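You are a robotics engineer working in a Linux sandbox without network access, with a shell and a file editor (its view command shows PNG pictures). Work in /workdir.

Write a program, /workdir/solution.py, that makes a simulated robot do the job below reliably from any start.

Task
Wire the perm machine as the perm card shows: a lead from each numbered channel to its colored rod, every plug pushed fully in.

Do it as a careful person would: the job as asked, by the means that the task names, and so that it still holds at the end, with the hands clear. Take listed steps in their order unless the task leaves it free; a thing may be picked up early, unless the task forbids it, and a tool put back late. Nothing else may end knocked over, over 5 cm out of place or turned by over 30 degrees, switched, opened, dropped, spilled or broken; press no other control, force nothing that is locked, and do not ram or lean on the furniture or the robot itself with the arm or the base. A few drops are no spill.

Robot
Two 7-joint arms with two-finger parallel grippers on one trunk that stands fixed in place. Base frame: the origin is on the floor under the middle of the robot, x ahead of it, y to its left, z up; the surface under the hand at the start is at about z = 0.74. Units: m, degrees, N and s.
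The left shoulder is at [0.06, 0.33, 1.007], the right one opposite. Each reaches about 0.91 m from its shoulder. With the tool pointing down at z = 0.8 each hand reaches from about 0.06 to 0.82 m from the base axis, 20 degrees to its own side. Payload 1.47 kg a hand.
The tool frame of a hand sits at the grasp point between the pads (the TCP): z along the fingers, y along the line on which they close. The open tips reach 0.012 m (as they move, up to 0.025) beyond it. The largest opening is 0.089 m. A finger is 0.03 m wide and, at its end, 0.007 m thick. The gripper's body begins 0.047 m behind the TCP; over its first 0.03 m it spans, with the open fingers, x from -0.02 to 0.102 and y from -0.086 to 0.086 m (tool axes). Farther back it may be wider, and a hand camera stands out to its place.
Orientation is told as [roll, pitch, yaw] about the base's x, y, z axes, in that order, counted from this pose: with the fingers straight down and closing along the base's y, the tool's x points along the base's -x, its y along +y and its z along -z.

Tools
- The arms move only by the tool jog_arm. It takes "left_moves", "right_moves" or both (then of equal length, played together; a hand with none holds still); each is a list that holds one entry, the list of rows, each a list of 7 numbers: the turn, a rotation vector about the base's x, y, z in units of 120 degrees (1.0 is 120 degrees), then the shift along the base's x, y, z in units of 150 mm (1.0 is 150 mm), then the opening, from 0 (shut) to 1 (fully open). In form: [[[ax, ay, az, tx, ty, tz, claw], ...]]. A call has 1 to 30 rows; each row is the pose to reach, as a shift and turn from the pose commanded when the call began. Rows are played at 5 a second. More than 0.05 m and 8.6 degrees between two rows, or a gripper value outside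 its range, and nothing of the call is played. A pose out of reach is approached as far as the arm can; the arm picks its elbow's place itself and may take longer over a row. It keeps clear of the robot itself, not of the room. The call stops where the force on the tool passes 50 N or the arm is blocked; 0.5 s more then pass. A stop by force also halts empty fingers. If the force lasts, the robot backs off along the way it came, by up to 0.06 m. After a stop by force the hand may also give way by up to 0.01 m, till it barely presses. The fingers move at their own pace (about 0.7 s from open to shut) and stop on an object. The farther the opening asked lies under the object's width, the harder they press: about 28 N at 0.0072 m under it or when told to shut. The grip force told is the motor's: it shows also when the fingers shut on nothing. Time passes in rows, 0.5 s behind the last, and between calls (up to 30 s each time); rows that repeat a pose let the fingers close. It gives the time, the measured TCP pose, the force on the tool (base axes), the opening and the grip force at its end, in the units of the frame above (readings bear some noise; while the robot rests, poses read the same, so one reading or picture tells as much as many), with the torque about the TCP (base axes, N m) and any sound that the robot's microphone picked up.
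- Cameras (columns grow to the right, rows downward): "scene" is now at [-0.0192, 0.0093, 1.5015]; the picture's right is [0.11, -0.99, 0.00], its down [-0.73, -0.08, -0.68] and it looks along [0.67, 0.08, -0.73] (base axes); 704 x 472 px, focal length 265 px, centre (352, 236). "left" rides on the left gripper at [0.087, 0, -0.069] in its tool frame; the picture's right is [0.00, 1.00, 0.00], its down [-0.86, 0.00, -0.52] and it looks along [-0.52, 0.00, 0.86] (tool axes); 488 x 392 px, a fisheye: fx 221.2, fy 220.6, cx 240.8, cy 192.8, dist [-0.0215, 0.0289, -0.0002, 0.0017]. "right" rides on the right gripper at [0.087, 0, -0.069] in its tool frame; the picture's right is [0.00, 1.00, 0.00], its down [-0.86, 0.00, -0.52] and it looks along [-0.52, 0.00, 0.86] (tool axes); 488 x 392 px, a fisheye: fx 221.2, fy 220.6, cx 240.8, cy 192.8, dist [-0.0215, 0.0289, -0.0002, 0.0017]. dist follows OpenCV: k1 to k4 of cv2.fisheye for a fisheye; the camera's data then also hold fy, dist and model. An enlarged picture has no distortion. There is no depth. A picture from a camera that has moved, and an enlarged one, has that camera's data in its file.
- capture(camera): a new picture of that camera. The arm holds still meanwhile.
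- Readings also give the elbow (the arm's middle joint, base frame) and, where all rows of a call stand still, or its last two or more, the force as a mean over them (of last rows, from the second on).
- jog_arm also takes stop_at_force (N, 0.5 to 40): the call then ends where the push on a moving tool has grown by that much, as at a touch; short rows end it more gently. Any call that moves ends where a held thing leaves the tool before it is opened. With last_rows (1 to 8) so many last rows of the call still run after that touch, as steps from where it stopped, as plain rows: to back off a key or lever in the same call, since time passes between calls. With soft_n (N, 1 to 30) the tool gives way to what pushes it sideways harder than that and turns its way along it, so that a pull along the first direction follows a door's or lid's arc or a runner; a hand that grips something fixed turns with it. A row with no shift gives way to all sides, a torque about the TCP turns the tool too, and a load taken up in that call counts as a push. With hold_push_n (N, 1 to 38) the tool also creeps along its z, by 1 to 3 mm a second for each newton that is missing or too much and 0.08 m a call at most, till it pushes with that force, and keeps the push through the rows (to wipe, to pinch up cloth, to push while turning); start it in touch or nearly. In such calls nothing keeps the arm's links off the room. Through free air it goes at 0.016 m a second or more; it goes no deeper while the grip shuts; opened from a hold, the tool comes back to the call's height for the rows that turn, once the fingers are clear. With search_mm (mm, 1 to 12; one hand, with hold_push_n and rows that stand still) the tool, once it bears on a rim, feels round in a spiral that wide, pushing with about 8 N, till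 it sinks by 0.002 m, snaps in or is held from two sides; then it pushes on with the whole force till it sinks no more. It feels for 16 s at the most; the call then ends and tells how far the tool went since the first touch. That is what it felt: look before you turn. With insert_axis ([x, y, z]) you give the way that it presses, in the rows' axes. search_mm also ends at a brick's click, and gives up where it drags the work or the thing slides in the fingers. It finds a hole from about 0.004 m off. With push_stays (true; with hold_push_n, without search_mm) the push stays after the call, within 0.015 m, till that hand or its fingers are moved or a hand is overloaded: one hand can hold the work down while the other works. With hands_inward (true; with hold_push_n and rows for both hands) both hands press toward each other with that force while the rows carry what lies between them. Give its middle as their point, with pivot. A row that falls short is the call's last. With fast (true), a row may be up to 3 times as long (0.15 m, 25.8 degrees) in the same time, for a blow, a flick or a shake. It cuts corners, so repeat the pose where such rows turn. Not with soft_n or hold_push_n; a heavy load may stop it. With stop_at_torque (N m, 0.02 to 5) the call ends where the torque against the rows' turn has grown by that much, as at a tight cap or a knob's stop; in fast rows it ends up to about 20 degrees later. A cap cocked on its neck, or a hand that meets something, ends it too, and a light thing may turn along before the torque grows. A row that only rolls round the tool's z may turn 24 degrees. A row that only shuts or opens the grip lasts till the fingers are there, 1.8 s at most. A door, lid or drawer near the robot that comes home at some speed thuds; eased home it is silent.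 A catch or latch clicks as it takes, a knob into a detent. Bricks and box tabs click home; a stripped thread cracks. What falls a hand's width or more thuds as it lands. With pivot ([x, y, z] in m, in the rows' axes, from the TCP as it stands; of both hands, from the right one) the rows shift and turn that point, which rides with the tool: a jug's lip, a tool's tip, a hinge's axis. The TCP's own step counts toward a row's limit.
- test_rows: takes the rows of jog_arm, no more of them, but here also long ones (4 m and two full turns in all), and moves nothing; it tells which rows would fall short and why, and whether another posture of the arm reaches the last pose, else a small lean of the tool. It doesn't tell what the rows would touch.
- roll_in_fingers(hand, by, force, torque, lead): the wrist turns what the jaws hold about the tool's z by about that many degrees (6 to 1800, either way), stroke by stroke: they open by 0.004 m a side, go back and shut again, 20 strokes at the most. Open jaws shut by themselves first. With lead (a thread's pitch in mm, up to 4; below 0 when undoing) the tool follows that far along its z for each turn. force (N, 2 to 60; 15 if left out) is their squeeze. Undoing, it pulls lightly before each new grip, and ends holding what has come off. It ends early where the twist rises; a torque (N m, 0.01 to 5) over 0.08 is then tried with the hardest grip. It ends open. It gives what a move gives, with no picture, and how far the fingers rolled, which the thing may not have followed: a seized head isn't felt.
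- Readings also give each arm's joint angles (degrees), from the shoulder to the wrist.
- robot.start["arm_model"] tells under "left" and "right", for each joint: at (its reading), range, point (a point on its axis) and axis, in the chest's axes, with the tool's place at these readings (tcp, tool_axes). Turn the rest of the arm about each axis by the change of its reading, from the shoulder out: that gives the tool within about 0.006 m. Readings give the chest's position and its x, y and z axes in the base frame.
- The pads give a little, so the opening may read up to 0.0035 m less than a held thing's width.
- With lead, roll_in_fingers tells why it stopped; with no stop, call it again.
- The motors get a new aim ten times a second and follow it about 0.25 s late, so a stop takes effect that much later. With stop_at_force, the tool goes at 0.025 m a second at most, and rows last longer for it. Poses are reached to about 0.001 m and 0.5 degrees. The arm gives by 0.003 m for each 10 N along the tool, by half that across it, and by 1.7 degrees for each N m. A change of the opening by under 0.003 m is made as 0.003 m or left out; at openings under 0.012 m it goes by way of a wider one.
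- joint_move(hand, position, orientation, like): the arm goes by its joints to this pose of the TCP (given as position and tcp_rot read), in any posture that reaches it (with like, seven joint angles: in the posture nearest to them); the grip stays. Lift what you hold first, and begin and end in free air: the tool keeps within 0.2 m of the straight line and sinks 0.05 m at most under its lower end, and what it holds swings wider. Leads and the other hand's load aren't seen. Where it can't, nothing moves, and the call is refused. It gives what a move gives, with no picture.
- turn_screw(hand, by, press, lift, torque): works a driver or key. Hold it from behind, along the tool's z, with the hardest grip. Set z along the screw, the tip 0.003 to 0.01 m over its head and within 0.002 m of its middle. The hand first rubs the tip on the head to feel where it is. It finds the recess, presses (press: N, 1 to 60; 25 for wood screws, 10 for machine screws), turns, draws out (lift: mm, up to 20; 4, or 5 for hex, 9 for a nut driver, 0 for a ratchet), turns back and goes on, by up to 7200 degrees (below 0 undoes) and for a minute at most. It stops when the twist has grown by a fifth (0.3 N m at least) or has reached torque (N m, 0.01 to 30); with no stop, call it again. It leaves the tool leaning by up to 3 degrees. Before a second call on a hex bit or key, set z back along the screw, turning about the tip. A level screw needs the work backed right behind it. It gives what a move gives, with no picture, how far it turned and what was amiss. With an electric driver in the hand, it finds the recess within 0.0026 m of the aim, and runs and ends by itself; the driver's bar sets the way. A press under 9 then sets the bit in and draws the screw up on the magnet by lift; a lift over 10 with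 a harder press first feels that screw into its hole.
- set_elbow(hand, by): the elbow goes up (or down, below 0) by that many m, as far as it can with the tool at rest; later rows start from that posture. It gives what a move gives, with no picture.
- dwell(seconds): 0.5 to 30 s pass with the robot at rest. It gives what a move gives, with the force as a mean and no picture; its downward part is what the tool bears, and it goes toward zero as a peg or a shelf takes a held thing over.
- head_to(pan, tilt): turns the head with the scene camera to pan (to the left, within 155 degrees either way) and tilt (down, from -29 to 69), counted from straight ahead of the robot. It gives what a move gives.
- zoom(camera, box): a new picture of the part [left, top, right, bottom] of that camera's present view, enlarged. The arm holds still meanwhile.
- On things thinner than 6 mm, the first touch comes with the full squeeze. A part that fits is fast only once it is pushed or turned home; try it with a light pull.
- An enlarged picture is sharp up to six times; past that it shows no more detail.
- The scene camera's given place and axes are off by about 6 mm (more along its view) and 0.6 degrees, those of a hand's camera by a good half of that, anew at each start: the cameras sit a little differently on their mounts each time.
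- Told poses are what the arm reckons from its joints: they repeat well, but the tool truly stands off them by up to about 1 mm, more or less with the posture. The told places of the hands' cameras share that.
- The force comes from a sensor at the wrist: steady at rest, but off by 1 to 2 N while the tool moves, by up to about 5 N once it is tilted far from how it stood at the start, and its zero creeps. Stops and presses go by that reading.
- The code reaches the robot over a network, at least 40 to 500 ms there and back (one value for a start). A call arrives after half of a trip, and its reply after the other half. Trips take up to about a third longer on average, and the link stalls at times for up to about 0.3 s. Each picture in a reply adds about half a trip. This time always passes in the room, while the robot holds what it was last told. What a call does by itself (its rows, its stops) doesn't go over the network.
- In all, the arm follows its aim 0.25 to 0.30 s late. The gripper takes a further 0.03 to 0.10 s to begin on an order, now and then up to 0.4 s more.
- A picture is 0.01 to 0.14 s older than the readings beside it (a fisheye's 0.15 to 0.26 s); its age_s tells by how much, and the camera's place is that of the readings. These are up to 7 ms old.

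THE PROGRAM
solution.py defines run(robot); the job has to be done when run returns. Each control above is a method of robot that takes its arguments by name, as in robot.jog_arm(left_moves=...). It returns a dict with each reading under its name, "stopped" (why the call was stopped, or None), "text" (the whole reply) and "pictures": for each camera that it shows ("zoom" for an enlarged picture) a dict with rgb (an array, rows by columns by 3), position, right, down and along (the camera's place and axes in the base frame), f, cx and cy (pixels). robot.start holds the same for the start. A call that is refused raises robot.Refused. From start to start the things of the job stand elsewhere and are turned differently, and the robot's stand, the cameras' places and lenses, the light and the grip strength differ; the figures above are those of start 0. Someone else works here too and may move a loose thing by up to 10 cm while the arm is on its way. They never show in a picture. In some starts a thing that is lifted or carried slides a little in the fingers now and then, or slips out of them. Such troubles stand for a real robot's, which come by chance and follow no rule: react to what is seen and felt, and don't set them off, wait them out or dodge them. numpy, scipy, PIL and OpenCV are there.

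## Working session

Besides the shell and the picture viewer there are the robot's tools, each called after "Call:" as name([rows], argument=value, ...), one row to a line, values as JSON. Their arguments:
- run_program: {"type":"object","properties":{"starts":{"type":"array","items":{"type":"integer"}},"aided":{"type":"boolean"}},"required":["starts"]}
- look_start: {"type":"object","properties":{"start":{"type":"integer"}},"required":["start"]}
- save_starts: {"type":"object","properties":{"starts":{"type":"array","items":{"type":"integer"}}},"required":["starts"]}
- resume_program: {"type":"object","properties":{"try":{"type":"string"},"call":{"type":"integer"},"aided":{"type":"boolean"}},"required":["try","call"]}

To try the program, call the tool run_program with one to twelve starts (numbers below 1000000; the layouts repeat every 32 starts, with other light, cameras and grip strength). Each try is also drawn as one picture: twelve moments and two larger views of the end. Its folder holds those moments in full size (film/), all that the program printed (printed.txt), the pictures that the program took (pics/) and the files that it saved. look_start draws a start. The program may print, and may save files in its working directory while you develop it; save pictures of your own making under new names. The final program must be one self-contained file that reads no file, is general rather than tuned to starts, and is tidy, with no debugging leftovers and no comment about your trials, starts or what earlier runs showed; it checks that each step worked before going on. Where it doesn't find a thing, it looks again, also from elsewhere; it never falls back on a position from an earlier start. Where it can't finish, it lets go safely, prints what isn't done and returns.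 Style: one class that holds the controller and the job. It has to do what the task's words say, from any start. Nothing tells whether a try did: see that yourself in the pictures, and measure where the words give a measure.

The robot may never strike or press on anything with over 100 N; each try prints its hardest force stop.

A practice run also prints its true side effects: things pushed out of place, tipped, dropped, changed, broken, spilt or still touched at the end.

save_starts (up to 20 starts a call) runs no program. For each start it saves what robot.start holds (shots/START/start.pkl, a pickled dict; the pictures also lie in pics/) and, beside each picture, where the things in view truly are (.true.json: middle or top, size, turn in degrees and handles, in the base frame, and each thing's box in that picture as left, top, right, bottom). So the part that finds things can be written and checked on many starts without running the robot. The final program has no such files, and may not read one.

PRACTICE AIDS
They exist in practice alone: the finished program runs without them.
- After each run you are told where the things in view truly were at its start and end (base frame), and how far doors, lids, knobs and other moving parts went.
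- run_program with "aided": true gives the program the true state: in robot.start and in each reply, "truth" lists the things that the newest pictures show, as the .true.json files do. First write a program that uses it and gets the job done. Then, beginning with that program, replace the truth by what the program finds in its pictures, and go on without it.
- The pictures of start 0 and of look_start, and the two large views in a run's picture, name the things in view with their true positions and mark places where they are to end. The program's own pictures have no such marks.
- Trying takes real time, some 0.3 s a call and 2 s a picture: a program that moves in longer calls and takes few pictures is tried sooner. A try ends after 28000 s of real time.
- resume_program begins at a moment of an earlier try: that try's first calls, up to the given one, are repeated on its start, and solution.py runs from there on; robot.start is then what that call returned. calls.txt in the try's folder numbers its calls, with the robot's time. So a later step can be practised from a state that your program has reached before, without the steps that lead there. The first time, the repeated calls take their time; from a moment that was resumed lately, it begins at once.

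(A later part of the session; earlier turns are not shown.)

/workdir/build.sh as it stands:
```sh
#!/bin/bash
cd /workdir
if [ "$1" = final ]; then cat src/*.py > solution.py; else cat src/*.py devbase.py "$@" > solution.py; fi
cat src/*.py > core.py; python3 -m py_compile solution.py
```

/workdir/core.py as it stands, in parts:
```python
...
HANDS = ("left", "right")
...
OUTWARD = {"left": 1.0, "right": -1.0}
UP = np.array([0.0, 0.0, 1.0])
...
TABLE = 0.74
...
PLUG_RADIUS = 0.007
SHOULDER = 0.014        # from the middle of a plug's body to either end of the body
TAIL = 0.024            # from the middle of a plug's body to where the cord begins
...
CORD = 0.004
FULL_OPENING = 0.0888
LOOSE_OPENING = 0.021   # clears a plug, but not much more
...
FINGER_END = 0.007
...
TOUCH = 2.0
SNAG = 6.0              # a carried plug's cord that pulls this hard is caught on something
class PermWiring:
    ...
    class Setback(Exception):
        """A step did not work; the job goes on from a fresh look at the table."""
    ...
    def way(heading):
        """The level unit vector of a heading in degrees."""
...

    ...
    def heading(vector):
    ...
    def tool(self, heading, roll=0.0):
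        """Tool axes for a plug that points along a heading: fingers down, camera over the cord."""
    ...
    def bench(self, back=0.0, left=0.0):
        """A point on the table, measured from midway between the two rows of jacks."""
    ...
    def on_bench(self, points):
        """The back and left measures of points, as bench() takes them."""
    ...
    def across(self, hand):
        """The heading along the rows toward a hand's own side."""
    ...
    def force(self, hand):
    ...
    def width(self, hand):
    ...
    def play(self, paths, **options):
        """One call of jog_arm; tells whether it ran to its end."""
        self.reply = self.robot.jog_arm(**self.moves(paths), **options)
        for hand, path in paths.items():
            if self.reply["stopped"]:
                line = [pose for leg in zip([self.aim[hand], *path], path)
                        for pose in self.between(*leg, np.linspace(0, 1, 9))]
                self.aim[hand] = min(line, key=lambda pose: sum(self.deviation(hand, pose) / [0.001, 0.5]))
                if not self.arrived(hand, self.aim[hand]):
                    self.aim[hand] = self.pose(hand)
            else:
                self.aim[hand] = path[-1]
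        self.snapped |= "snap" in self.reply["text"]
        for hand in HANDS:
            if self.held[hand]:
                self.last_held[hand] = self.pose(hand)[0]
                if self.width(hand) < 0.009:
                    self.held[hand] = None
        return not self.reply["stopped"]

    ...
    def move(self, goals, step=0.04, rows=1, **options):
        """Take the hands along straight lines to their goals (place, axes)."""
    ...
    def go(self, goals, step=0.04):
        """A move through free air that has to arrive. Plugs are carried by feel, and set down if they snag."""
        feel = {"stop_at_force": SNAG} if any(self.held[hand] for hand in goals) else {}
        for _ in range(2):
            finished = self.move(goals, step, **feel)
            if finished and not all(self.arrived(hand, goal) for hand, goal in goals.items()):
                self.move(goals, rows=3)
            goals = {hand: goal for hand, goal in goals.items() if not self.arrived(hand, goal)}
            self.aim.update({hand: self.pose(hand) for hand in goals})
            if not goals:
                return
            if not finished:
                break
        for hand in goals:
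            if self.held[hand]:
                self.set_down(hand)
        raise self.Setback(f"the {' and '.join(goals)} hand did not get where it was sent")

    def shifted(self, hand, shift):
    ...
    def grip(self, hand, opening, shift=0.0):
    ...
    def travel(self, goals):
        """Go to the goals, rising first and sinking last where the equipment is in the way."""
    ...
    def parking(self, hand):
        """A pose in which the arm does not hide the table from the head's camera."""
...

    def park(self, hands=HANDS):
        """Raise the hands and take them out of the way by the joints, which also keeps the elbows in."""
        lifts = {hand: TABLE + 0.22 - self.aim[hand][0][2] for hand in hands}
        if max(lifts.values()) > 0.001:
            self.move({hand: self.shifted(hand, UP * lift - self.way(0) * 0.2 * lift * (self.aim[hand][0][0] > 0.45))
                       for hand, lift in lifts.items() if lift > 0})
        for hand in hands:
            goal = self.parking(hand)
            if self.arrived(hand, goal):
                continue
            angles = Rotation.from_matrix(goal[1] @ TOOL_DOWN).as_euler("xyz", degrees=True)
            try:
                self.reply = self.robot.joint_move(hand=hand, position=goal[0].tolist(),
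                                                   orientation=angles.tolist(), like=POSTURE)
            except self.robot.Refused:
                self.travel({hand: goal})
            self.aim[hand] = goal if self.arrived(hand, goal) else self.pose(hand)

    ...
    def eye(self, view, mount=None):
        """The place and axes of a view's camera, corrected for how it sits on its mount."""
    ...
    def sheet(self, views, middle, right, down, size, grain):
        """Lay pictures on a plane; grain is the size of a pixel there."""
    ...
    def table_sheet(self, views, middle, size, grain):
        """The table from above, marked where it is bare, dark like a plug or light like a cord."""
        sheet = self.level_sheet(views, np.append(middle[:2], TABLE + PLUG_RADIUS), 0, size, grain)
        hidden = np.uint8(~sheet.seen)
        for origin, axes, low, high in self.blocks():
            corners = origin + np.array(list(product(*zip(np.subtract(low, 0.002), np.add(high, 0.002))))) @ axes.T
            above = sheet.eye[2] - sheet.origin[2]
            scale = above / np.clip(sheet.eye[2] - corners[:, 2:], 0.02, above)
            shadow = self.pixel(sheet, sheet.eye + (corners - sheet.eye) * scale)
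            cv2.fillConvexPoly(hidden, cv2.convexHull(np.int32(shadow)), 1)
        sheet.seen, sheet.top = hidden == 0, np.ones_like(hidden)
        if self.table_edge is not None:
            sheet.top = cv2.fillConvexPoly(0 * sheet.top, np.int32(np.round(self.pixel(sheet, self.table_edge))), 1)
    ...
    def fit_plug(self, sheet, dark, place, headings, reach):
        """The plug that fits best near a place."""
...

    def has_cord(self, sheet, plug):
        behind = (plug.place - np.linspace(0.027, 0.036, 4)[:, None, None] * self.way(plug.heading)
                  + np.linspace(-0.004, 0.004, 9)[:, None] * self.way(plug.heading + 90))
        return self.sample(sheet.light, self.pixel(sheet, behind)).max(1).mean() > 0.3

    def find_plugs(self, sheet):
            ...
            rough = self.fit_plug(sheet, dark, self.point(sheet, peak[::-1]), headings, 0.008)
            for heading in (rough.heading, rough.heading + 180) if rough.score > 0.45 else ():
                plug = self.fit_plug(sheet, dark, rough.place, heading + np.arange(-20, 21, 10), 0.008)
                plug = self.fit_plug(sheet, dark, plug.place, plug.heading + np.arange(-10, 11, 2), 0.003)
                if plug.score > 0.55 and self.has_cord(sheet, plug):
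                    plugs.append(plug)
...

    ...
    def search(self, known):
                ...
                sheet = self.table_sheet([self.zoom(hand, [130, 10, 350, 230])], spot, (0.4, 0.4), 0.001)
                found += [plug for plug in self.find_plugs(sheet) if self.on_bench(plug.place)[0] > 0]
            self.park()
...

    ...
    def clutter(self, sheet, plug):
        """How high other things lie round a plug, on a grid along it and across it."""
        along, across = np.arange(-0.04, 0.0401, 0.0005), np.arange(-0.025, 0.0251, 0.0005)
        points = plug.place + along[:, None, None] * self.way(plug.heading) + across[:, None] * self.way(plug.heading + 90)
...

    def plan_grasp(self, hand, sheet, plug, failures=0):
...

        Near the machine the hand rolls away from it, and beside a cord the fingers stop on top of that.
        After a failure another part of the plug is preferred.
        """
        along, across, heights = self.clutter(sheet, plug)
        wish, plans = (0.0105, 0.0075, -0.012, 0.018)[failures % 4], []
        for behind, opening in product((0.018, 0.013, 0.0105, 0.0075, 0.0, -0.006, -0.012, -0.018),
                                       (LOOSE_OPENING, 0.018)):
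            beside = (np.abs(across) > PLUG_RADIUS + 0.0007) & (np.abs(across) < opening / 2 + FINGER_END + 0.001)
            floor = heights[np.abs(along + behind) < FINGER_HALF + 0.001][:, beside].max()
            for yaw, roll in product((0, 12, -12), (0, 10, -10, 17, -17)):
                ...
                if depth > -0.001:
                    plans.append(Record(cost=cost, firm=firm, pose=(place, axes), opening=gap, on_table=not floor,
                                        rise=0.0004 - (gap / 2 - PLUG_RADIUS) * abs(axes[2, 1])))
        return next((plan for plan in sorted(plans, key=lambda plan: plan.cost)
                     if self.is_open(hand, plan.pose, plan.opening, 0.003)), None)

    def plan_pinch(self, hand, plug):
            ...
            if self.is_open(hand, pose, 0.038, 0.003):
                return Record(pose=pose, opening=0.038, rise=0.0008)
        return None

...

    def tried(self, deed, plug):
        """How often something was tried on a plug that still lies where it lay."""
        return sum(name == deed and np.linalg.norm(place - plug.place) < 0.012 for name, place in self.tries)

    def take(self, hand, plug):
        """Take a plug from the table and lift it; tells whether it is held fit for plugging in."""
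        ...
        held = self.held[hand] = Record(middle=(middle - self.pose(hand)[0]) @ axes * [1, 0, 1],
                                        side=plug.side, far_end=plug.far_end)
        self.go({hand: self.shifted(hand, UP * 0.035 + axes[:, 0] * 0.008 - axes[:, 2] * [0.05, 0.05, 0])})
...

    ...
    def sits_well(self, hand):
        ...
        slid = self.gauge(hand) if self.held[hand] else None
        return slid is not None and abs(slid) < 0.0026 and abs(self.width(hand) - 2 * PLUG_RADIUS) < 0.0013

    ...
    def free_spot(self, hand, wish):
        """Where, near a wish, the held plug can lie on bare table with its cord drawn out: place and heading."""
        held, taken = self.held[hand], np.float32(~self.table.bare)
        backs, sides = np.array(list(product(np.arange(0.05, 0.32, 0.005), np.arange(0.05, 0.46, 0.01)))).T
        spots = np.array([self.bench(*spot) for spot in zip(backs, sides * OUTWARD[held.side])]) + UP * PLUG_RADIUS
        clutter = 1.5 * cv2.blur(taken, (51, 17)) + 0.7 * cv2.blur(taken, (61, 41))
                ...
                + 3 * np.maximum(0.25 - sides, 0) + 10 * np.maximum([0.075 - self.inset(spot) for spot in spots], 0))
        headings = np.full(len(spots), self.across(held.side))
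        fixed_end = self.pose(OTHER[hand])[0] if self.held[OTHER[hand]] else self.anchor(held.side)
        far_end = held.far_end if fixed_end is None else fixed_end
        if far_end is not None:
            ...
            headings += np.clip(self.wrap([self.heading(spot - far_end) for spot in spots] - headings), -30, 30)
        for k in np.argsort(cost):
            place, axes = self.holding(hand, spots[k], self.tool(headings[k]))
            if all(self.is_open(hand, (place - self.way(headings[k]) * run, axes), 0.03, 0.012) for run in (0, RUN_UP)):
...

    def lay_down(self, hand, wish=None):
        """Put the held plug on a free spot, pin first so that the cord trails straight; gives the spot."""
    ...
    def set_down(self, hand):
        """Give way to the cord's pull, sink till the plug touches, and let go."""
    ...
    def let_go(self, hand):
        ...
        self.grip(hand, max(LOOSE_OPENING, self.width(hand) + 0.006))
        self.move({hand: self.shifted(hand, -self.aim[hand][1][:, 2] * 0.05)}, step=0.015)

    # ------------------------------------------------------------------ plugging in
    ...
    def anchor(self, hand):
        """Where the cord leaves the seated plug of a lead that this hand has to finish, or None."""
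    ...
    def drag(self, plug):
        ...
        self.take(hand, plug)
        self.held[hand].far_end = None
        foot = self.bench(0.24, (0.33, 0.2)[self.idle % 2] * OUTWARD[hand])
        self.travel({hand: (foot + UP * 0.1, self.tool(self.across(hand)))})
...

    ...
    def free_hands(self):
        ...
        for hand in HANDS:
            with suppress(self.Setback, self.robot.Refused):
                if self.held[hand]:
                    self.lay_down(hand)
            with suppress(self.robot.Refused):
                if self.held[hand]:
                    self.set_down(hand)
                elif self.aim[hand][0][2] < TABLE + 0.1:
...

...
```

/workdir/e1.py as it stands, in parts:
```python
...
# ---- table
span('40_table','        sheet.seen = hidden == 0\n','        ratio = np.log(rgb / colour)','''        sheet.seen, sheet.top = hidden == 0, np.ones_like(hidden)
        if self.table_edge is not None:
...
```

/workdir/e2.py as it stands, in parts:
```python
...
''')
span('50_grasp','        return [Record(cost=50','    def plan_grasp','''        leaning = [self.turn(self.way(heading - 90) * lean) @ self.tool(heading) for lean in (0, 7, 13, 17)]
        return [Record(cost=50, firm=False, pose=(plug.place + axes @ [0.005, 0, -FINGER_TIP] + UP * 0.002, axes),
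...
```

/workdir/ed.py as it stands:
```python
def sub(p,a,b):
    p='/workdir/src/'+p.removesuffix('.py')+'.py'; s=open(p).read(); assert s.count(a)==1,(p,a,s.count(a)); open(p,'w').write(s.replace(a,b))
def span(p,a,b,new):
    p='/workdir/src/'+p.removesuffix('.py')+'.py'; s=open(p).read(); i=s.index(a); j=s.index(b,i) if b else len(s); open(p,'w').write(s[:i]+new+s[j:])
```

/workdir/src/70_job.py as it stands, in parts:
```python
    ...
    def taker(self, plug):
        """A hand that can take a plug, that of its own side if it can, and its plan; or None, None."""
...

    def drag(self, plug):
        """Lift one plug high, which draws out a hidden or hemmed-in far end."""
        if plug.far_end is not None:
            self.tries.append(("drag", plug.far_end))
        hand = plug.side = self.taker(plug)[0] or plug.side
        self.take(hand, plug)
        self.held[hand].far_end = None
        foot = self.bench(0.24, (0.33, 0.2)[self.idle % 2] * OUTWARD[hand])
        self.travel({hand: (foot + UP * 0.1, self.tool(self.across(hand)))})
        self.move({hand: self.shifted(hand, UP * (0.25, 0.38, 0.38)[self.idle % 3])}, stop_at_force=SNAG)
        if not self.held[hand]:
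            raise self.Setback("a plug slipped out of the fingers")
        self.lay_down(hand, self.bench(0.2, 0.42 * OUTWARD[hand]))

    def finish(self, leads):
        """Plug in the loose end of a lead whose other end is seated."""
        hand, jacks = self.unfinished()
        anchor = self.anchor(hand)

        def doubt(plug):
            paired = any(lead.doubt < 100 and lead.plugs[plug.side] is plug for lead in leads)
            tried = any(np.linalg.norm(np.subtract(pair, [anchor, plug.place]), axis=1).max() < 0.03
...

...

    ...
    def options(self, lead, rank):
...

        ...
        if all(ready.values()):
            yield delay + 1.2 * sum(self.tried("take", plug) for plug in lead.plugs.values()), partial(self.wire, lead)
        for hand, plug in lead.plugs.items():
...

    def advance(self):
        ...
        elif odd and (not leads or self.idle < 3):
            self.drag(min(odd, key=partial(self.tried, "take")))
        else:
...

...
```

View /workdir/pics/a.png

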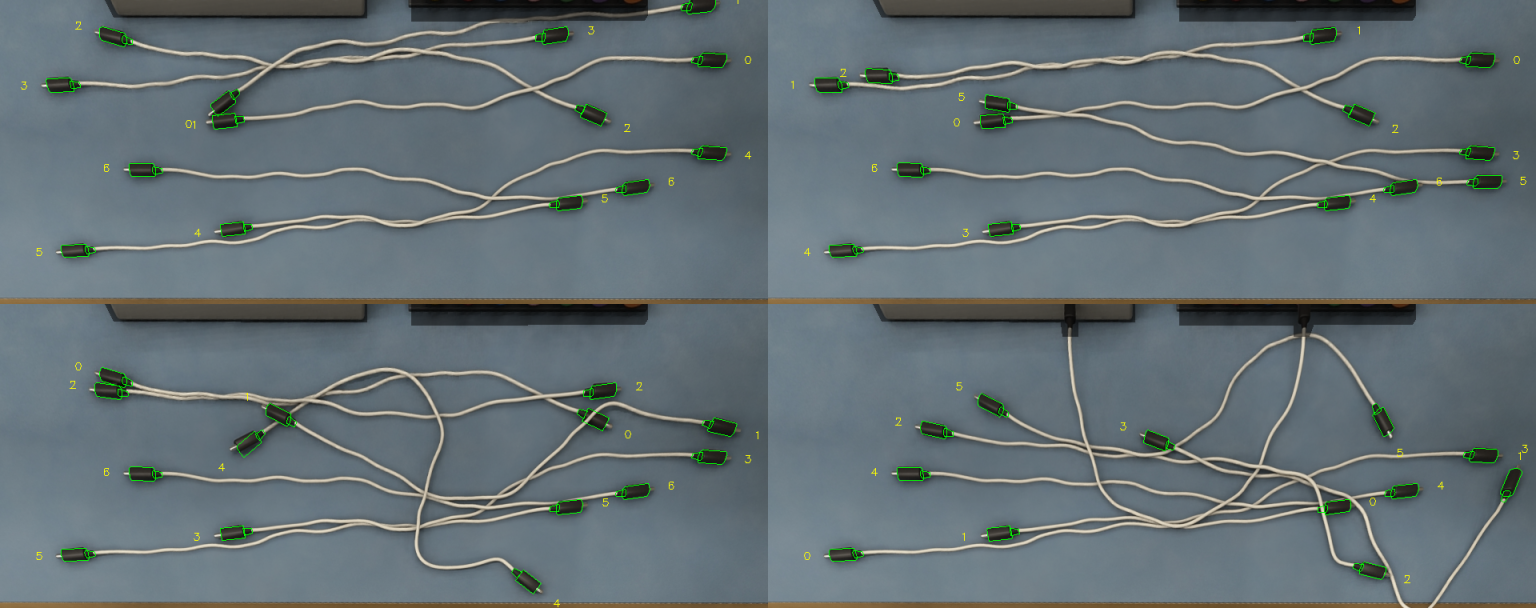

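View /workdir/pics/b.png

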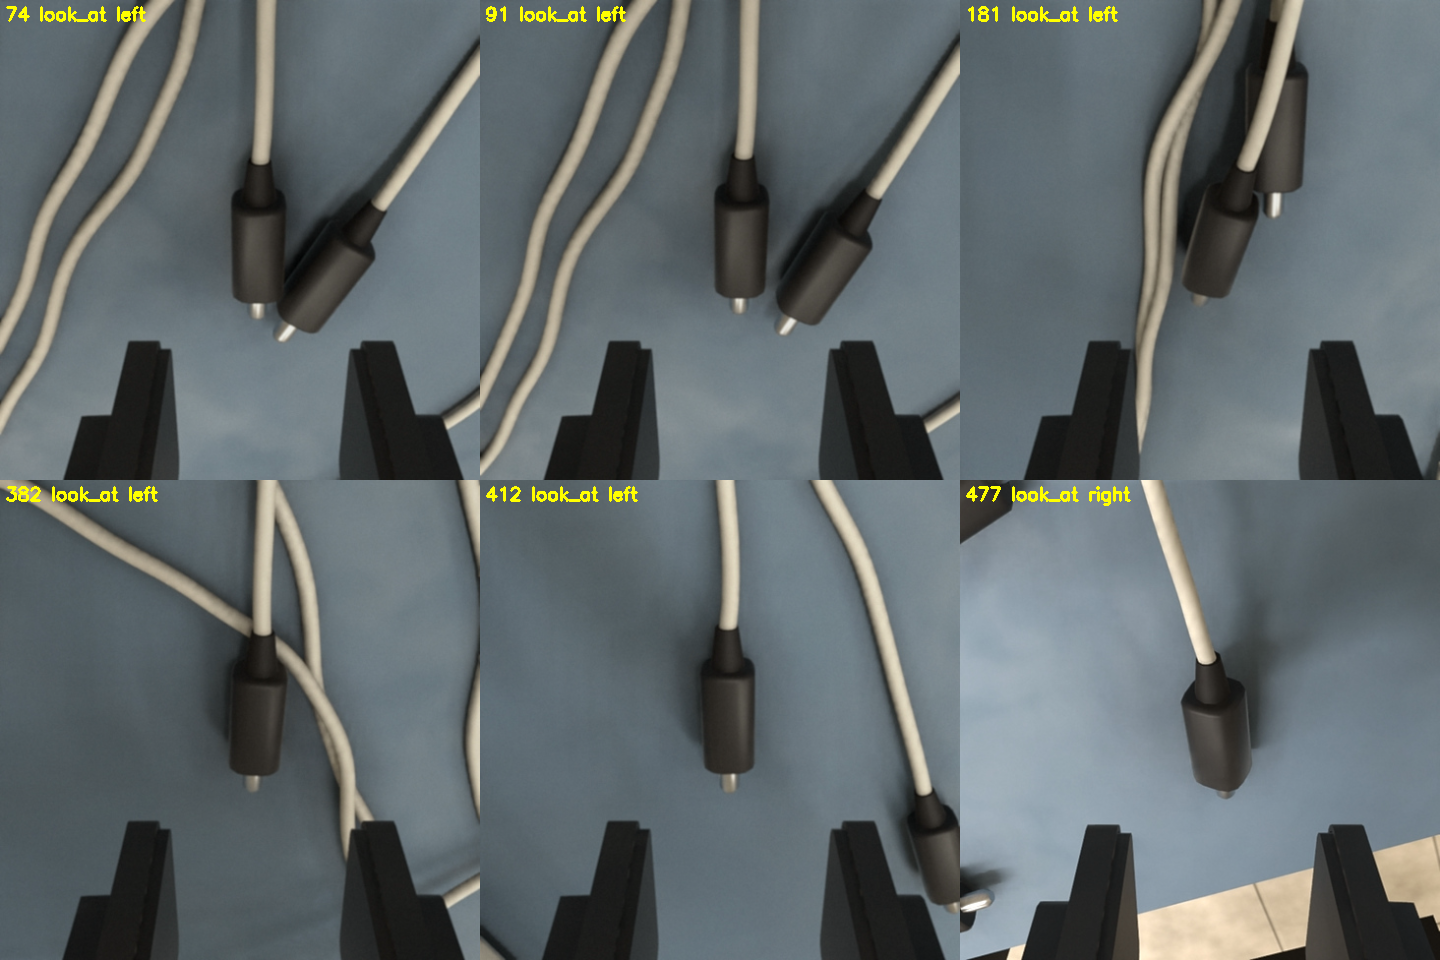

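```bash
cd /workdir && cp -r src src_ctx5 && cat > e3.py <<'E'
from ed import *
# detection
sub('40_table','np.clip(sheet.eye[2] - corners[:, 2:], 0.02, above)','np.clip(sheet.eye[2] - corners[:, 2:], 0.6 * above, above)')
sub('40_table','''    def has_cord(self, sheet, plug):
        behind = (plug.place - np.linspace(0.027, 0.036, 4)[:, None, None] * self.way(plug.heading)
                  + np.linspace(-0.004, 0.004, 9)[:, None] * self.way(plug.heading + 90))
''','''    def has_cord(self, sheet, plug, slack):
        behind = (plug.place - np.linspace(0.027, 0.036, 4)[:, None, None] * self.way(plug.heading)
                  + np.linspace(-slack, slack, 13)[:, None] * self.way(plug.heading + 90))
''')
sub('40_table','''            for heading in (rough.heading, rough.heading + 180) if rough.score > 0.45 else ():
                plug = self.fit_plug(sheet, dark, rough.place, heading + np.arange(-20, 21, 10), 0.008)
''','''            # A tail that is propped up is seen off the plug's line.
            for slack, flip in product((0.004, 0.009), (0, 180)) if rough.score > 0.45 else ():
                plug = self.fit_plug(sheet, dark, rough.place, rough.heading + flip + np.arange(-20, 21, 10), 0.008)
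''')
sub('40_table','self.has_cord(sheet, plug):','self.has_cord(sheet, plug, slack):')
sub('40_table','self.on_bench(plug.place)[0] > 0]','self.on_bench(plug.place)[0] > -0.06]')
# guarded low moves
sub('10_motion','''                if self.width(hand) < 0.009:
''','''                if self.width(hand) < self.held[hand].least_width:
''')
sub('10_motion','''        """A move through free air that has to arrive. Plugs are carried by feel, and set down if they snag."""
        feel = {"stop_at_force": SNAG} if any(self.held[hand] for hand in goals) else {}
''','''        """A move that has to arrive, by feel with a plug or down among the cords. A plug that snags is set down."""
        low = min(place[2] for hand, goal in goals.items() for place, _ in (self.aim[hand], goal)) < TABLE + 0.07
        feel = {"stop_at_force": SNAG} if low or any(self.held[hand] for hand in goals) else {}
''')
sub('10_motion','''    def park(self, hands=HANDS):
''','''    def withdraw(self, hand, shift):
        """Raise an empty hand by feel. If a cord hangs on it, it opens further, gives way, and goes on from there."""
        top = self.aim[hand][0][2] + shift[2]
        for _ in range(4):
            rest = shift * (top - self.aim[hand][0][2]) / shift[2]
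            if self.move({hand: self.shifted(hand, rest)}, stop_at_force=SNAG):
                return
            pull = self.force(hand)
            self.grip(hand, min(self.width(hand) + 0.008, FULL_OPENING))
            self.move({hand: self.shifted(hand, 0.03 * pull / max(np.linalg.norm(pull), TOUCH))}, stop_at_force=SNAG)
        raise self.Setback(f"the {hand} hand is caught")

    def park(self, hands=HANDS):
''')
span('10_motion','        lifts = {hand: TABLE + 0.22','            goal = self.parking(hand)','''        for hand in hands:
            (x, _, z), _ = self.aim[hand]
            if z < TABLE + 0.2:
                self.withdraw(hand, (UP - self.way(0) * 0.2 * (x > 0.45)) * (TABLE + 0.22 - z))
        for hand in hands:
''')
sub('50_grasp','''        self.move({hand: self.shifted(hand, -self.aim[hand][1][:, 2] * 0.05)}, step=0.015)
''','''        self.withdraw(hand, -self.aim[hand][1][:, 2] * 0.05)
''')
sub('70_job','''            with suppress(self.robot.Refused):
                if self.held[hand]:
                    self.set_down(hand)''','''            with suppress(self.Setback, self.robot.Refused):
                if self.held[hand]:
                    self.set_down(hand)''')
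# relief grasp
sub('50_grasp','along, across = np.arange(-0.04, 0.0401, 0.0005)','along, across = np.arange(-0.05, 0.0401, 0.0005)')
sub('50_grasp','''        After a failure another part of the plug is preferred.
''','''        A plug whose body is hemmed in is taken by its tail. After a failure another part of it is preferred.
''')
sub('50_grasp','''        wish, plans = (0.0105, 0.0075, -0.012, 0.018)[failures % 4], []
        for behind, opening in product((0.018, 0.013, 0.0105, 0.0075, 0.0, -0.006, -0.012, -0.018),
                                       (LOOSE_OPENING, 0.018)):
            beside = (np.abs(across) > PLUG_RADIUS + 0.0007) & (np.abs(across) < opening / 2 + FINGER_END + 0.001)
''','''        wish, plans = (0.0105, 0.0075, 0.032, -0.012)[failures % 4], []
        by_body = product((0.018, 0.013, 0.0105, 0.0075, 0.0, -0.006, -0.012, -0.018), (LOOSE_OPENING, 0.018))
        for behind, opening in [*by_body, (0.032, 0.018), (0.032, 0.013)]:
            radius = PLUG_RADIUS if behind < TAIL else CORD
            beside = (np.abs(across) > radius + 0.0007) & (np.abs(across) < opening / 2 + FINGER_END + 0.001)
''')
sub('50_grasp','''                    plans.append(Record(cost=cost, firm=firm, pose=(place, axes), opening=gap, on_table=not floor,
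                                        rise=0.0004 - (gap / 2 - PLUG_RADIUS) * abs(axes[2, 1])))
''','''                    plans.append(Record(cost=cost, firm=firm, pose=(place, axes), opening=gap, on_table=not floor,
                                        rise=0.0004 - (gap / 2 - radius) * abs(axes[2, 1]),
                                        least_width=2 * radius - 0.005))
''')
sub('50_grasp','return Record(pose=pose, opening=0.038, rise=0.0008)','return Record(pose=pose, opening=0.038, rise=0.0008, least_width=SHOULDER)')
sub('50_grasp','''        if self.width(hand) < 0.009:
            raise''','''        if self.width(hand) < plan.least_width:
            raise''')
sub('50_grasp','''                                        side=plug.side, far_end=plug.far_end)''','''                                        plug=plug, least_width=plan.least_width)''')
sub('50_grasp','abs(slid) < 0.0026 and','-0.0026 < slid < 0.0034 and')
sub('50_grasp','''        held, taken = self.held[hand], np.float32(~self.table.bare)
''','''        plug, taken = self.held[hand].plug, np.float32(~self.table.bare)
''')
sub('50_grasp','sides * OUTWARD[held.side]','sides * OUTWARD[plug.side]')
sub('50_grasp','np.full(len(spots), self.across(held.side))','np.full(len(spots), self.across(plug.side))')
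sub('50_grasp','self.anchor(held.side)','self.anchor(plug.side)')
sub('50_grasp','far_end = held.far_end if','far_end = plug.far_end if')
sub('50_grasp','''        for k in np.argsort(cost):
''','''        ways = np.array([self.way(heading) for heading in headings])
        for offsets in (spots - other.place for other in self.table.plugs if other is not plug):
            cost += 0.15 * (np.abs((offsets * ways).sum(1) - 0.09) < 0.09) * (np.abs(np.cross(offsets, ways)[:, 2]) < 0.022)
        for k in np.argsort(cost):
''')
sub('50_grasp','can lie on bare table with its cord drawn out: place and heading."""','can lie on bare table, its cord clear of other plugs: place, heading."""')
sub('70_job','        self.held[hand].far_end = None\n','        plug.far_end = None\n')
E
python3 e3.py && ./build.sh && time python3 t16.py runs/039_start* runs/029_start* 2>&1 | cut -c1-600
```

```text
Still running in the background as job /tmp/bash_jobs.1000/275f47088436 (pid 6952).
```

```bash
cd /workdir && cat > e4.py <<'E'
from ed import *
span('70_job','    def drag(self, plug):','    def finish(self, leads):','''    def drag(self, plug):
        """Draw a plug outward, and up where that is not enough, so that its hidden or hemmed-in far end follows."""
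        hand = plug.side = self.taker(plug)[0] or plug.side
        length = (self.cord_length or 0.6) + 2 * TAIL
        if plug.far_end is None:
            far_end, length = plug.place - self.way(self.across(hand)) * length, length + 0.04 + 0.02 * self.idle
        else:
            self.tries.append(("drag", plug.far_end))
            far_end, length = plug.far_end, length + 0.05 * self.tried("drag", plug.far_end)
        self.take(hand, plug)
        run = (self.bench(0.2, 0.42 * OUTWARD[hand]) - far_end) * [1, 1, 0]
        foot = far_end + run * min(1.0, length / np.linalg.norm(run))
        self.travel({hand: (foot + UP * 0.09, self.tool(self.across(hand)))})
        height = np.sqrt(np.clip(length ** 2 - run @ run, 0.08 ** 2, 0.45 ** 2))
        self.move({hand: self.shifted(hand, UP * (height - 0.07))}, stop_at_force=SNAG)
        if not self.held[hand]:
            raise self.Setback("a plug slipped out of the fingers")
        plug.far_end = None
        self.lay_down(hand)

''')
sub('50_grasp','''    def tried(self, deed, plug):
        """How often something was tried on a plug that still lies where it lay."""
        return sum(name == deed and np.linalg.norm(place - plug.place) < 0.012 for name, place in self.tries)
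''','''    def tried(self, deed, place):
        """How often something was tried on a plug that still lies at a place."""
        return sum(name == deed and np.linalg.norm(place - there) < 0.012 for name, there in self.tries)
''')
sub('50_grasp','self.tried("take", plug)','self.tried("take", plug.place)')
import re
p='src/70_job.py'; s=open(p).read()
s=re.sub(r'self\.tried\("(\w+)", (plug|lead\.plugs\[hand\])\)',r'self.tried("\1", \2.place)',s)
s=s.replace('key=partial(self.tried, "take")','key=lambda plug: self.tried("take", plug.place)')
open(p,'w').write(s)
E
python3 e4.py; grep -n "tried(" src/*.py | cut -c1-170; cat /tmp/bash_jobs.1000/275f47088436/stdout | cut -c1-500; nproc
```

```text
src/50_grasp.py:125:    def tried(self, deed, place):
src/50_grasp.py:131:        failures = self.tried("take", plug.place)
src/70_job.py:56:            far_end, length = plug.far_end, length + 0.05 * self.tried("drag", plug.far_end)
src/70_job.py:131:        effort = {hand: (plan.cost / 30 if plan else 5.0) + 0.6 * self.tried("take", lead.plugs[hand].place)
src/70_job.py:135:            yield delay + 1.2 * sum(self.tried("take", plug.place) for plug in lead.plugs.values()), partial(self.wire, lead)
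src/70_job.py:141:            elif not ready[hand] or self.tried("take", plug.place):
src/70_job.py:147:                yield cost + 0.7 + 0.6 * self.tried("slide", plug.place), partial(self.slide_out, plug)
src/70_job.py:148:            yield (cost + 0.9 + 0.6 * self.tried("drag", plug.place) + effort[OTHER[hand]],
src/70_job.py:154:        at_edge = [plug for plug in plugs if self.inset(plug.place) < 0.025 and self.tried("take", plug.place) < 2]
src/70_job.py:165:            self.drag(min(odd, key=lambda plug: self.tried("take", plug.place)))
2
```

```bash
cd /workdir; ps aux | grep t16 | head -3; uptime
```

```text
agent     7313  0.0  0.0   4320  2620 ?        S    13:23   0:00 grep t16
 13:23:08 up 11:31,  0 users,  load average: 1.25, 1.09, 0.87
```

```bash
cat /tmp/bash_jobs.1000/275f47088436/stdout | cut -c1-420; cat /tmp/bash_jobs.1000/275f47088436/stderr | tail -5
```

```text
runs/039_start10 . . . . . . . . . . . .
   hovers . . . . . . . . . . . . . . . . . . .
runs/039_start11 . . . . . . . . . . E . . . . . . . . . . . .
   hovers . . . . . . 181:FIXED0.67 . . . 311:0.9 . . . . . . . 477:FIXED0.75 . . . . . . . . . . . . .
runs/039_start13 . . . . . . . . . .
   hovers . . . . . . . . . . . . . . . . .
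runs/039_start15 . . . . . . . . . . . .
   hovers . 103:FIXED0.78 144:FIXED0.79 184:FIXED0.79 . . . . . . . . 628:FAIL . . . . . . . . . . . . . . . . . . . . . . . . . . . . . . . . .
runs/039_start8 . . . . . . . .
   hovers . . . . . . . . . . . . . . .
runs/039_start9 . . . . . . . . .
   hovers . . . . . . . . . . . . . . . . . . .
runs/029_start1 . . . . . . . . . . .
   hovers . . . . . . 276:FIXED0.74 290:FIXED0.74 . . . . . . . . . . .
runs/029_start2 . . . . . . .
   hovers . . . . . . . . . . . . . .
runs/029_start4 . . . . . . . . . . . . . . . . . . . . . . . . . . . . . . . . . . . . . .
   hovers . . . . . . . . . . 362:FAIL . . 408:FAIL . . 454:FAIL . . . . 574:FAIL . . 620:FAIL . . 666:FAIL . . 712:FAIL . . . . . . . . . . . . . . . . . . . . . . . . . . . . . . .
runs/029_start5 . . . . . . . . . . . . .
   hovers . . . . . . . . . . . . . . . . . . . .
runs/029_start6 . . . . . . . . . . . . . . . . . . . . 720:5/5/4 736:5/5/4 752:5/5/4 768:5/5/4 791:5/4/4 867:3/3/2 892:3/3/2 917:3/2/2 973:3/3/2 .
   hovers 55:FIXED0.70 . . . . . . . . . . . . . . . . . . . . . . . . . . . . . . . . . . . . .
runs/029_start7 . . . . . . . . . .
   hovers . . . . . . . . . . . . . . . . .

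real	23m2.888s
user	22m47.902s
sys	0m24.890s
```

```bash
cd /workdir && ./build.sh
```

```text
(no output)
```

Call:
run_program(starts=[15,11,4,6])

```text
start 15: the program ran to its end; ended at 995 s after 676 calls; force stops 0; side effects: none; picture: runs/040_start15/film.png
truly, at the start (base frame, m): perm lead middle [0.368, 0.086, 0.742]; perm lead plug middle [0.39, 0.396, 0.747], turned 18.0 degrees; perm lead plug middle [0.347, -0.224, 0.747], turned 15.0 degrees; perm lead middle [0.444, 0.182, 0.742]; perm lead plug middle [0.456, 0.493, 0.747], turned 158.0 degrees; perm lead plug middle [0.433, -0.129, 0.747], turned 17.0 degrees; perm lead middle [0.473, -0.019, 0.742]; perm lead plug middle [0.453, 0.291, 0.747], turned 166.0 degrees; perm lead plug middle [0.495, -0.329, 0.747], turned 23.0 degrees; perm lead middle [0.498, 0.138, 0.742]; perm lead plug middle [0.501, 0.448, 0.747], turned 160.0 degrees; perm lead plug middle [0.495, -0.173, 0.747], turned 94.0 degrees; perm lead middle [0.615, 0.14, 0.743]; perm lead plug middle [0.632, 0.443, 0.747], turned -7.0 degrees; perm lead plug middle [0.628, -0.168, 0.747], turned 156.0 degrees; perm lead middle [0.622, 0.177, 0.743]
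truly, at the end (base frame, m): perm lead middle [0.53, 0.156, 0.757]; perm lead plug middle [0.646, 0.375, 0.78], turned 41.0 degrees; perm lead plug middle [0.646, -0.065, 0.78], turned 120.0 degrees; perm lead middle [0.531, -0.003, 0.758]; perm lead plug middle [0.646, 0.215, 0.78], turned 2.0 degrees; perm lead plug middle [0.646, -0.225, 0.78], turned 113.0 degrees; perm lead middle [0.507, 0.165, 0.753]; perm lead plug middle [0.645, 0.335, 0.779], turned 21.0 degrees; perm lead plug middle [0.645, 0.015, 0.78], turned 20.0 degrees; perm lead middle [0.512, -0.009, 0.752]; perm lead plug middle [0.646, 0.135, 0.78], turned 50.0 degrees; perm lead plug middle [0.646, -0.185, 0.78], turned 171.0 degrees; perm lead middle [0.555, 0.084, 0.754]; perm lead plug middle [0.646, 0.295, 0.78], turned -90.0 degrees; perm lead plug middle [0.646, -0.145, 0.78], turned -93.0 degrees; perm lead middle [0.589, 0.099, 0.756]

start 11: the program ran to its end; ended at 1715 s after 972 calls; force stops 0; side effects: none; picture: runs/040_start11/film.png
truly, at the start (base frame, m): perm lead middle [0.392, -0.136, 0.744]; perm lead plug middle [0.344, 0.165, 0.747], turned 28.0 degrees; perm lead plug middle [0.44, -0.435, 0.747], turned 154.0 degrees; perm lead middle [0.346, 0.053, 0.742]; perm lead plug middle [0.317, 0.363, 0.747], turned 166.0 degrees; perm lead plug middle [0.377, -0.256, 0.747], turned 24.0 degrees; perm lead middle [0.404, -0.031, 0.743]; perm lead plug middle [0.418, 0.278, 0.747], turned 163.0 degrees; perm lead plug middle [0.397, -0.34, 0.747], turned 22.0 degrees; perm lead middle [0.553, 0.071, 0.742]; perm lead plug middle [0.524, 0.381, 0.747], turned 164.0 degrees; perm lead plug middle [0.586, -0.238, 0.747], turned 103.0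 degrees; perm lead middle [0.518, -0.132, 0.743]; perm lead plug middle [0.48, 0.175, 0.747], turned 165.0 degrees; perm lead plug middle [0.556, -0.435, 0.747], turned 12.0 degrees; perm lead middle [0.553, 0.009, 0.744]
truly, at the end (base frame, m): perm lead middle [0.48, 0.041, 0.762]; perm lead plug middle [0.596, 0.235, 0.78], turned 64.0 degrees; perm lead plug middle [0.596, -0.085, 0.78], turned 91.0 degrees; perm lead middle [0.479, 0.05, 0.761]; perm lead plug middle [0.596, 0.275, 0.78], turned 43.0 degrees; perm lead plug middle [0.596, -0.165, 0.78], turned 96.0 degrees; perm lead middle [0.481, -0.094, 0.761]; perm lead plug middle [0.596, 0.115, 0.78], turned -49.0 degrees; perm lead plug middle [0.596, -0.325, 0.78], turned -82.0 degrees; perm lead middle [0.497, -0.041, 0.756]; perm lead plug middle [0.596, 0.195, 0.78], turned -77.0 degrees; perm lead plug middle [0.596, -0.245, 0.78], turned -139.0 degrees; perm lead middle [0.51, -0.072, 0.763]; perm lead plug middle [0.596, 0.075, 0.78], turned 4.0 degrees; perm lead plug middle [0.595, -0.205, 0.78], turned 105.0 degrees; perm lead middle [0.489, -0.092, 0.753]

start 4: the program ran to its end; ended at 1270 s after 774 calls; force stops 1, the hardest at 50 N; side effects: none; picture: runs/040_start4/film.png
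truly, at the start (base frame, m): perm lead middle [0.39, 0.119, 0.742]; perm lead plug middle [0.406, 0.427, 0.747], turned 159.0 degrees; perm lead plug middle [0.356, -0.186, 0.747], turned 161.0 degrees; perm lead middle [0.44, 0.102, 0.742]; perm lead plug middle [0.44, 0.413, 0.747], turned 161.0 degrees; perm lead plug middle [0.44, -0.209, 0.747], turned 18.0 degrees; perm lead middle [0.352, 0.203, 0.743]; perm lead plug middle [0.38, 0.51, 0.747], turned 151.0 degrees; perm lead plug middle [0.391, -0.101, 0.747], turned -83.0 degrees; perm lead middle [0.618, 0.148, 0.742]; perm lead plug middle [0.598, 0.458, 0.747], turned 164.0 degrees; perm lead plug middle [0.638, -0.162, 0.747], turned 106.0 degrees; perm lead middle [0.639, 0.068, 0.742]; perm lead plug middle [0.624, 0.378, 0.747], turned 41.0 degrees; perm lead plug middle [0.653, -0.242, 0.747], turned 163.0 degrees; perm lead middle [0.533, 0.14, 0.742]
truly, at the end (base frame, m): perm lead middle [0.545, 0.008, 0.766]; perm lead plug middle [0.646, 0.214, 0.78], turned -6.0 degrees; perm lead plug middle [0.646, -0.225, 0.78], turned 105.0 degrees; perm lead middle [0.506, 0.163, 0.754]; perm lead plug middle [0.646, 0.335, 0.78], turned 39.0 degrees; perm lead plug middle [0.646, 0.015, 0.78], turned 113.0 degrees; perm lead middle [0.526, 0.152, 0.76]; perm lead plug middle [0.646, 0.375, 0.78], turned 19.0 degrees; perm lead plug middle [0.646, -0.065, 0.78], turned 91.0 degrees; perm lead middle [0.537, 0.068, 0.754]; perm lead plug middle [0.646, 0.295, 0.78], turned 17.0 degrees; perm lead plug middle [0.646, -0.145, 0.78], turned -120.0 degrees; perm lead middle [0.548, 0.064, 0.757]; perm lead plug middle [0.646, 0.175, 0.78], turned -90.0 degrees; perm lead plug middle [0.646, -0.105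, 0.78], turned -90.0 degrees; perm lead middle [0.556, 0.111, 0.761]

start 6: the program ran to its end; ended at 1205 s after 797 calls; force stops 0; side effects: none; picture: runs/040_start6/film.png
truly, at the start (base frame, m): perm lead middle [0.496, -0.092, 0.744]; perm lead plug middle [0.538, 0.21, 0.747], turned 154.0 degrees; perm lead plug middle [0.484, -0.399, 0.747], turned 12.0 degrees; perm lead middle [0.459, 0.046, 0.742]; perm lead plug middle [0.436, 0.355, 0.747], turned 165.0 degrees; perm lead plug middle [0.462, -0.264, 0.747], turned 11.0 degrees; perm lead middle [0.544, -0.018, 0.742]; perm lead plug middle [0.504, 0.276, 0.747], turned 135.0 degrees; perm lead plug middle [0.527, -0.308, 0.747], turned -14.0 degrees; perm lead middle [0.647, 0.191, 0.743]; perm lead plug middle [0.583, 0.493, 0.747], turned 173.0 degrees; perm lead plug middle [0.668, -0.115, 0.747], turned 8.0 degrees; perm lead middle [0.694, -0.073, 0.742]; perm lead plug middle [0.681, 0.236, 0.747], turned -116.0 degrees; perm lead plug middle [0.693, -0.383, 0.747], turned 164.0 degrees; perm lead middle [0.684, 0.103, 0.744]
truly, at the end (base frame, m): perm lead middle [0.601, 0.02, 0.758]; perm lead plug middle [0.696, 0.245, 0.78], turned -54.0 degrees; perm lead plug middle [0.696, -0.195, 0.78], turned 110.0 degrees; perm lead middle [0.58, 0.106, 0.758]; perm lead plug middle [0.696, 0.325, 0.78], turned 69.0 degrees; perm lead plug middle [0.696, -0.115, 0.78], turned 90.0 degrees; perm lead middle [0.581, -0.044, 0.754]; perm lead plug middle [0.696, 0.165, 0.78], turned 52.0 degrees; perm lead plug middle [0.696, -0.275, 0.78], turned 99.0 degrees; perm lead middle [0.595, 0.064, 0.753]; perm lead plug middle [0.696, 0.205, 0.78], turned 88.0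 degrees; perm lead plug middle [0.696, -0.075, 0.78], turned 99.0 degrees; perm lead middle [0.576, 0.003, 0.758]; perm lead plug middle [0.696, 0.125, 0.78], turned 59.0 degrees; perm lead plug middle [0.696, -0.155, 0.78], turned 150.0 degrees; perm lead middle [0.624, -0.035, 0.754]
```

```bash
cd /workdir; for s in 15 4 6; do echo "#### $s"; ./short.sh runs/040_start$s 135 | sed -E 's/search  ->.*/search/' | grep -v -E "^[0-9]+ (lay_down|plan_grasp)|gauge .*w 0.014[0-9]$"; tail -2 runs/040_start$s/log.txt | cut -c1-130; done
```

```text
#### 15
== 52 t57.1 survey 14 0.578 [7, 29, 7, 6, 18, 7, 7]
59 take [left {(0.6320,0.4433) 62.92}] -> False w 0.0136
66 relocate [{(0.6320,0.4433) 62.92}] -> None
== 75 t115.4 survey 14 0.578 [9, 6, 29, 6, 6, 7, 7]
   push left -1.5/0 0.6/-0 2.5/1 3.7/3 5.2/5 6.6/9 8.7/11 10.9/10S 11.2/18 off [-0.4  0.2] w 0.0141
== 154 t239.0 survey 12 0.578 [6, 10, 7, 6, 6, 6]
162 close_on  -> -0.0005 w 0.0279 [ 1.4 -0.3  2.4]
165 slide_out [{(0.6267,-0.2089) -90.44}] -> None
== 174 t277.5 survey 12 0.578 [6, 7, 10, 6, 6, 7]
== 252 t394.2 survey 10 0.578 [7, 6, 10, 7, 7]
== 330 t505.6 survey 8 0.578 [7, 7, 7, 7]
== 408 t622.3 survey 6 0.578 [8, 8, 7]
== 486 t737.9 survey 4 0.578 [17, 6]
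== 564 t851.8 survey 2 0.578 [8]
PRINT All leads are wired as the card shows.
END {'left': {0, 1, 2, 3, 4, 5, 6}, 'right': {0, 1, 2, 3, 4, 5, 6}} elbow -0.3651 j1 -23.5 rows [array([0.6598, 0.3751, 0.6592, 0.1354]
PRINT All leads are wired as the card shows.
END {'left': {0, 1, 2, 3, 4, 5, 6}, 'right': {0, 1, 2, 3, 4, 5, 6}} elbow -0.3651 j1 -23.5 rows [array([0.6598, 0.3751, 0.6592, 0.
#### 4
== 51 t62.8 survey 14 0.58 [19, 7, 8, 6, 7, 8, 8]
59 close_on  -> -0.0002 w 0.0281 [-0.2  0.1  2.4]
62 slide_out [{(0.6372,-0.1623) -84.59}] -> None
== 71 t109.9 survey 14 0.58 [6, 7, 7, 7, 7, 7, 8]
78 close_on  -> 0.0006829 w 0.0281 [ 1.2 -0.8  3.4]
   force 79 ['slide_out', 'advance'] {'left': [2.2, -0.1, 3.6]}
81 slide_out [{(0.6252,0.3796) 89.23}] -> None
== 90 t152.6 survey 14 0.58 [6, 7, 9, 5, 7, 8, 8]
106 drag [{(0.5888,0.3811) 91.35}] -> None
== 115 t211.2 survey 14 0.58 [7, 8, 9, 8, 6, 7, 8]
131 drag [{(0.4792,0.4160) 89.89}] -> None
== 140 t268.4 survey 14 0.58 [8, 5, 8, 8, 6, 8, 8]
147 close_on  -> -0.0001 w 0.0288 [-0.3 -0.6  2.4]
   !!STOP 148 stopped in row 2 (right hand): the held thing left the tool; the commanded pose is now the measured one
150 slide_out [{(0.6404,-0.1205) -72.09}] -> None
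== 159 t312.5 survey 14 0.58 [8, 12, 7, 7, 6, 8, 9]
168 gauge [right] -> 0.001 w 0.0139
188 gauge [right] -> 0.0014 w 0.0139
   !!STOP 204 stopped in row 1 (left hand): the force on the tool passed its limit at 50 N (the readings are from after the stop); the 
204 push_in_grip [left ] -> started
   push left -8.5/6 -8.5/12 -8.4/14 -8.6/21 off [0.2 0.2] w 0.0067
214 push_from_behind [left 5] -> None
220 gauge [right] -> 0.0014 w 0.0139
   push right -0.4/0 1.4/-0 3.0/2 4.6/5 6.4/10 8.9/9 11.2/11S 11.3/18 off [ 0.  -0.2] w 0.0139
== 245 t455.2 survey 12 0.58 [7, 7, 8, 8, 7, 9]
259 relocate [{(0.5879,-0.1663) -91.04}] -> None
== 268 t503.6 survey 12 0.58 [9, 9, 8, 8, 7, 8]
== 345 t625.7 survey 10 0.58 [8, 8, 8, 7, 7]
== 422 t743.2 survey 8 0.58 [13, 7, 8, 8]
454 gauge [left] -> 0.003 w 0.0132
== 500 t861.5 survey 6 0.58 [7, 8, 8]
== 575 t980.5 survey 4 0.58 [8, 8]
== 652 t1099.9 survey 2 0.58 [16]
733 standing_out [left 5] -> 0.003
   push left -9.7/5 -9.6/10 -9.6/13 -8.5/17 -7.8/24 -7.7/30 off [-0.2  0.4] w 0.0065
743 push_from_behind [left 5] -> None
PRINT All leads are wired as the card shows.
END {'left': {0, 1, 2, 3, 4, 5, 6}, 'right': {0, 1, 2, 3, 4, 5, 6}} elbow -0.4011 j1 -32.1 rows [array([0.6608, 0.376 , 0.6617, 0.136 ]
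PRINT All leads are wired as the card shows.
END {'left': {0, 1, 2, 3, 4, 5, 6}, 'right': {0, 1, 2, 3, 4, 5, 6}} elbow -0.4011 j1 -32.1 rows [array([0.6608, 0.376 , 0.6617, 0.
#### 6
== 51 t57.1 survey 14 0.576 [10, 20, 24, 11, 8, 8, 11]
59 close_on  -> 3.361e-06 w 0.0281 [-0.3  0.3  0.4]
   !!STOP 60 stopped in row 2 (left hand): the held thing left the tool; the commanded pose is now the measured one
62 slide_out [{(0.6799,0.2361) 95.17}] -> None
== 71 t102.3 survey 14 0.576 [11, 106, 26, 9, 7, 8, 10]
78 close_on  -> -0.0004682 w 0.0281 [-1.1  0.3  2.6]
81 slide_out [{(0.6672,0.2346) 97.3}] -> None
== 90 t142.7 survey 14 0.576 [10, 35, 7, 110, 7, 8, 10]
97 take [right {(0.6678,-0.1153) -99.21}] -> False w 0.014
== 113 t191.8 survey 14 0.576 [34, 6, 22, 9, 7, 8, 10]
121 close_on  -> -0.0001 w 0.0259 [0.6 0.2 2.9]
   force 122 ['slide_out', 'advance'] {'right': [-1.2, 0.4, 6.9]}
124 slide_out [{(0.6773,-0.2038) -88.11}] -> None
== 133 t232.3 survey 14 0.576 [16, 6, 20, 14, 8, 8, 12]
140 take [right {(0.6741,-0.2040) -90.56}] -> False w 0.014
145 relocate [{(0.6741,-0.2040) -90.56}] -> None
== 154 t279.8 survey 14 0.576 [7, 9, 14, 12, 7, 9, 11]
162 close_on  -> -7.26e-05 w 0.0281 [-0.4  0.   2.7]
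165 slide_out [{(0.6835,0.3775) 72.92}] -> None
== 174 t323.0 survey 14 0.576 [7, 8, 14, 122, 7, 9, 11]
== 252 t439.3 survey 12 0.576 [9, 13, 14, 7, 12, 11]
258 close_on  SETBACK the fingers did not close on a plug
258 take [left {(0.5840,0.4251) 94.5}] SETBACK the fingers did not close on a plug
258 relocate [{(0.5840,0.4251) 94.5}] SETBACK the fingers did not close on a plug
== 269 t473.3 survey 12 0.576 [10, 13, 16, 7, 11, 10]
285 drag [{(0.6333,-0.1959) -81.8}] -> None
== 294 t527.4 survey 12 0.576 [12, 9, 7, 10, 14, 10]
== 373 t637.0 survey 10 0.576 [9, 10, 6, 16, 10]
== 451 t746.0 survey 8 0.576 [14, 11, 16, 7]
== 529 t861.7 survey 6 0.576 [11, 17, 7]
== 608 t970.6 survey 4 0.576 [14, 7]
== 685 t1070.5 survey 2 0.576 [8]
PRINT All leads are wired as the card shows.
END {'left': {0, 1, 2, 3, 4, 5, 6}, 'right': {0, 1, 2, 3, 4, 5, 6}} elbow -0.3741 j1 -21.1 rows [array([0.7097, 0.325 , 0.7089, 0.0851]
PRINT All leads are wired as the card shows.
END {'left': {0, 1, 2, 3, 4, 5, 6}, 'right': {0, 1, 2, 3, 4, 5, 6}} elbow -0.3741 j1 -21.1 rows [array([0.7097, 0.325 , 0.7089, 0.
```

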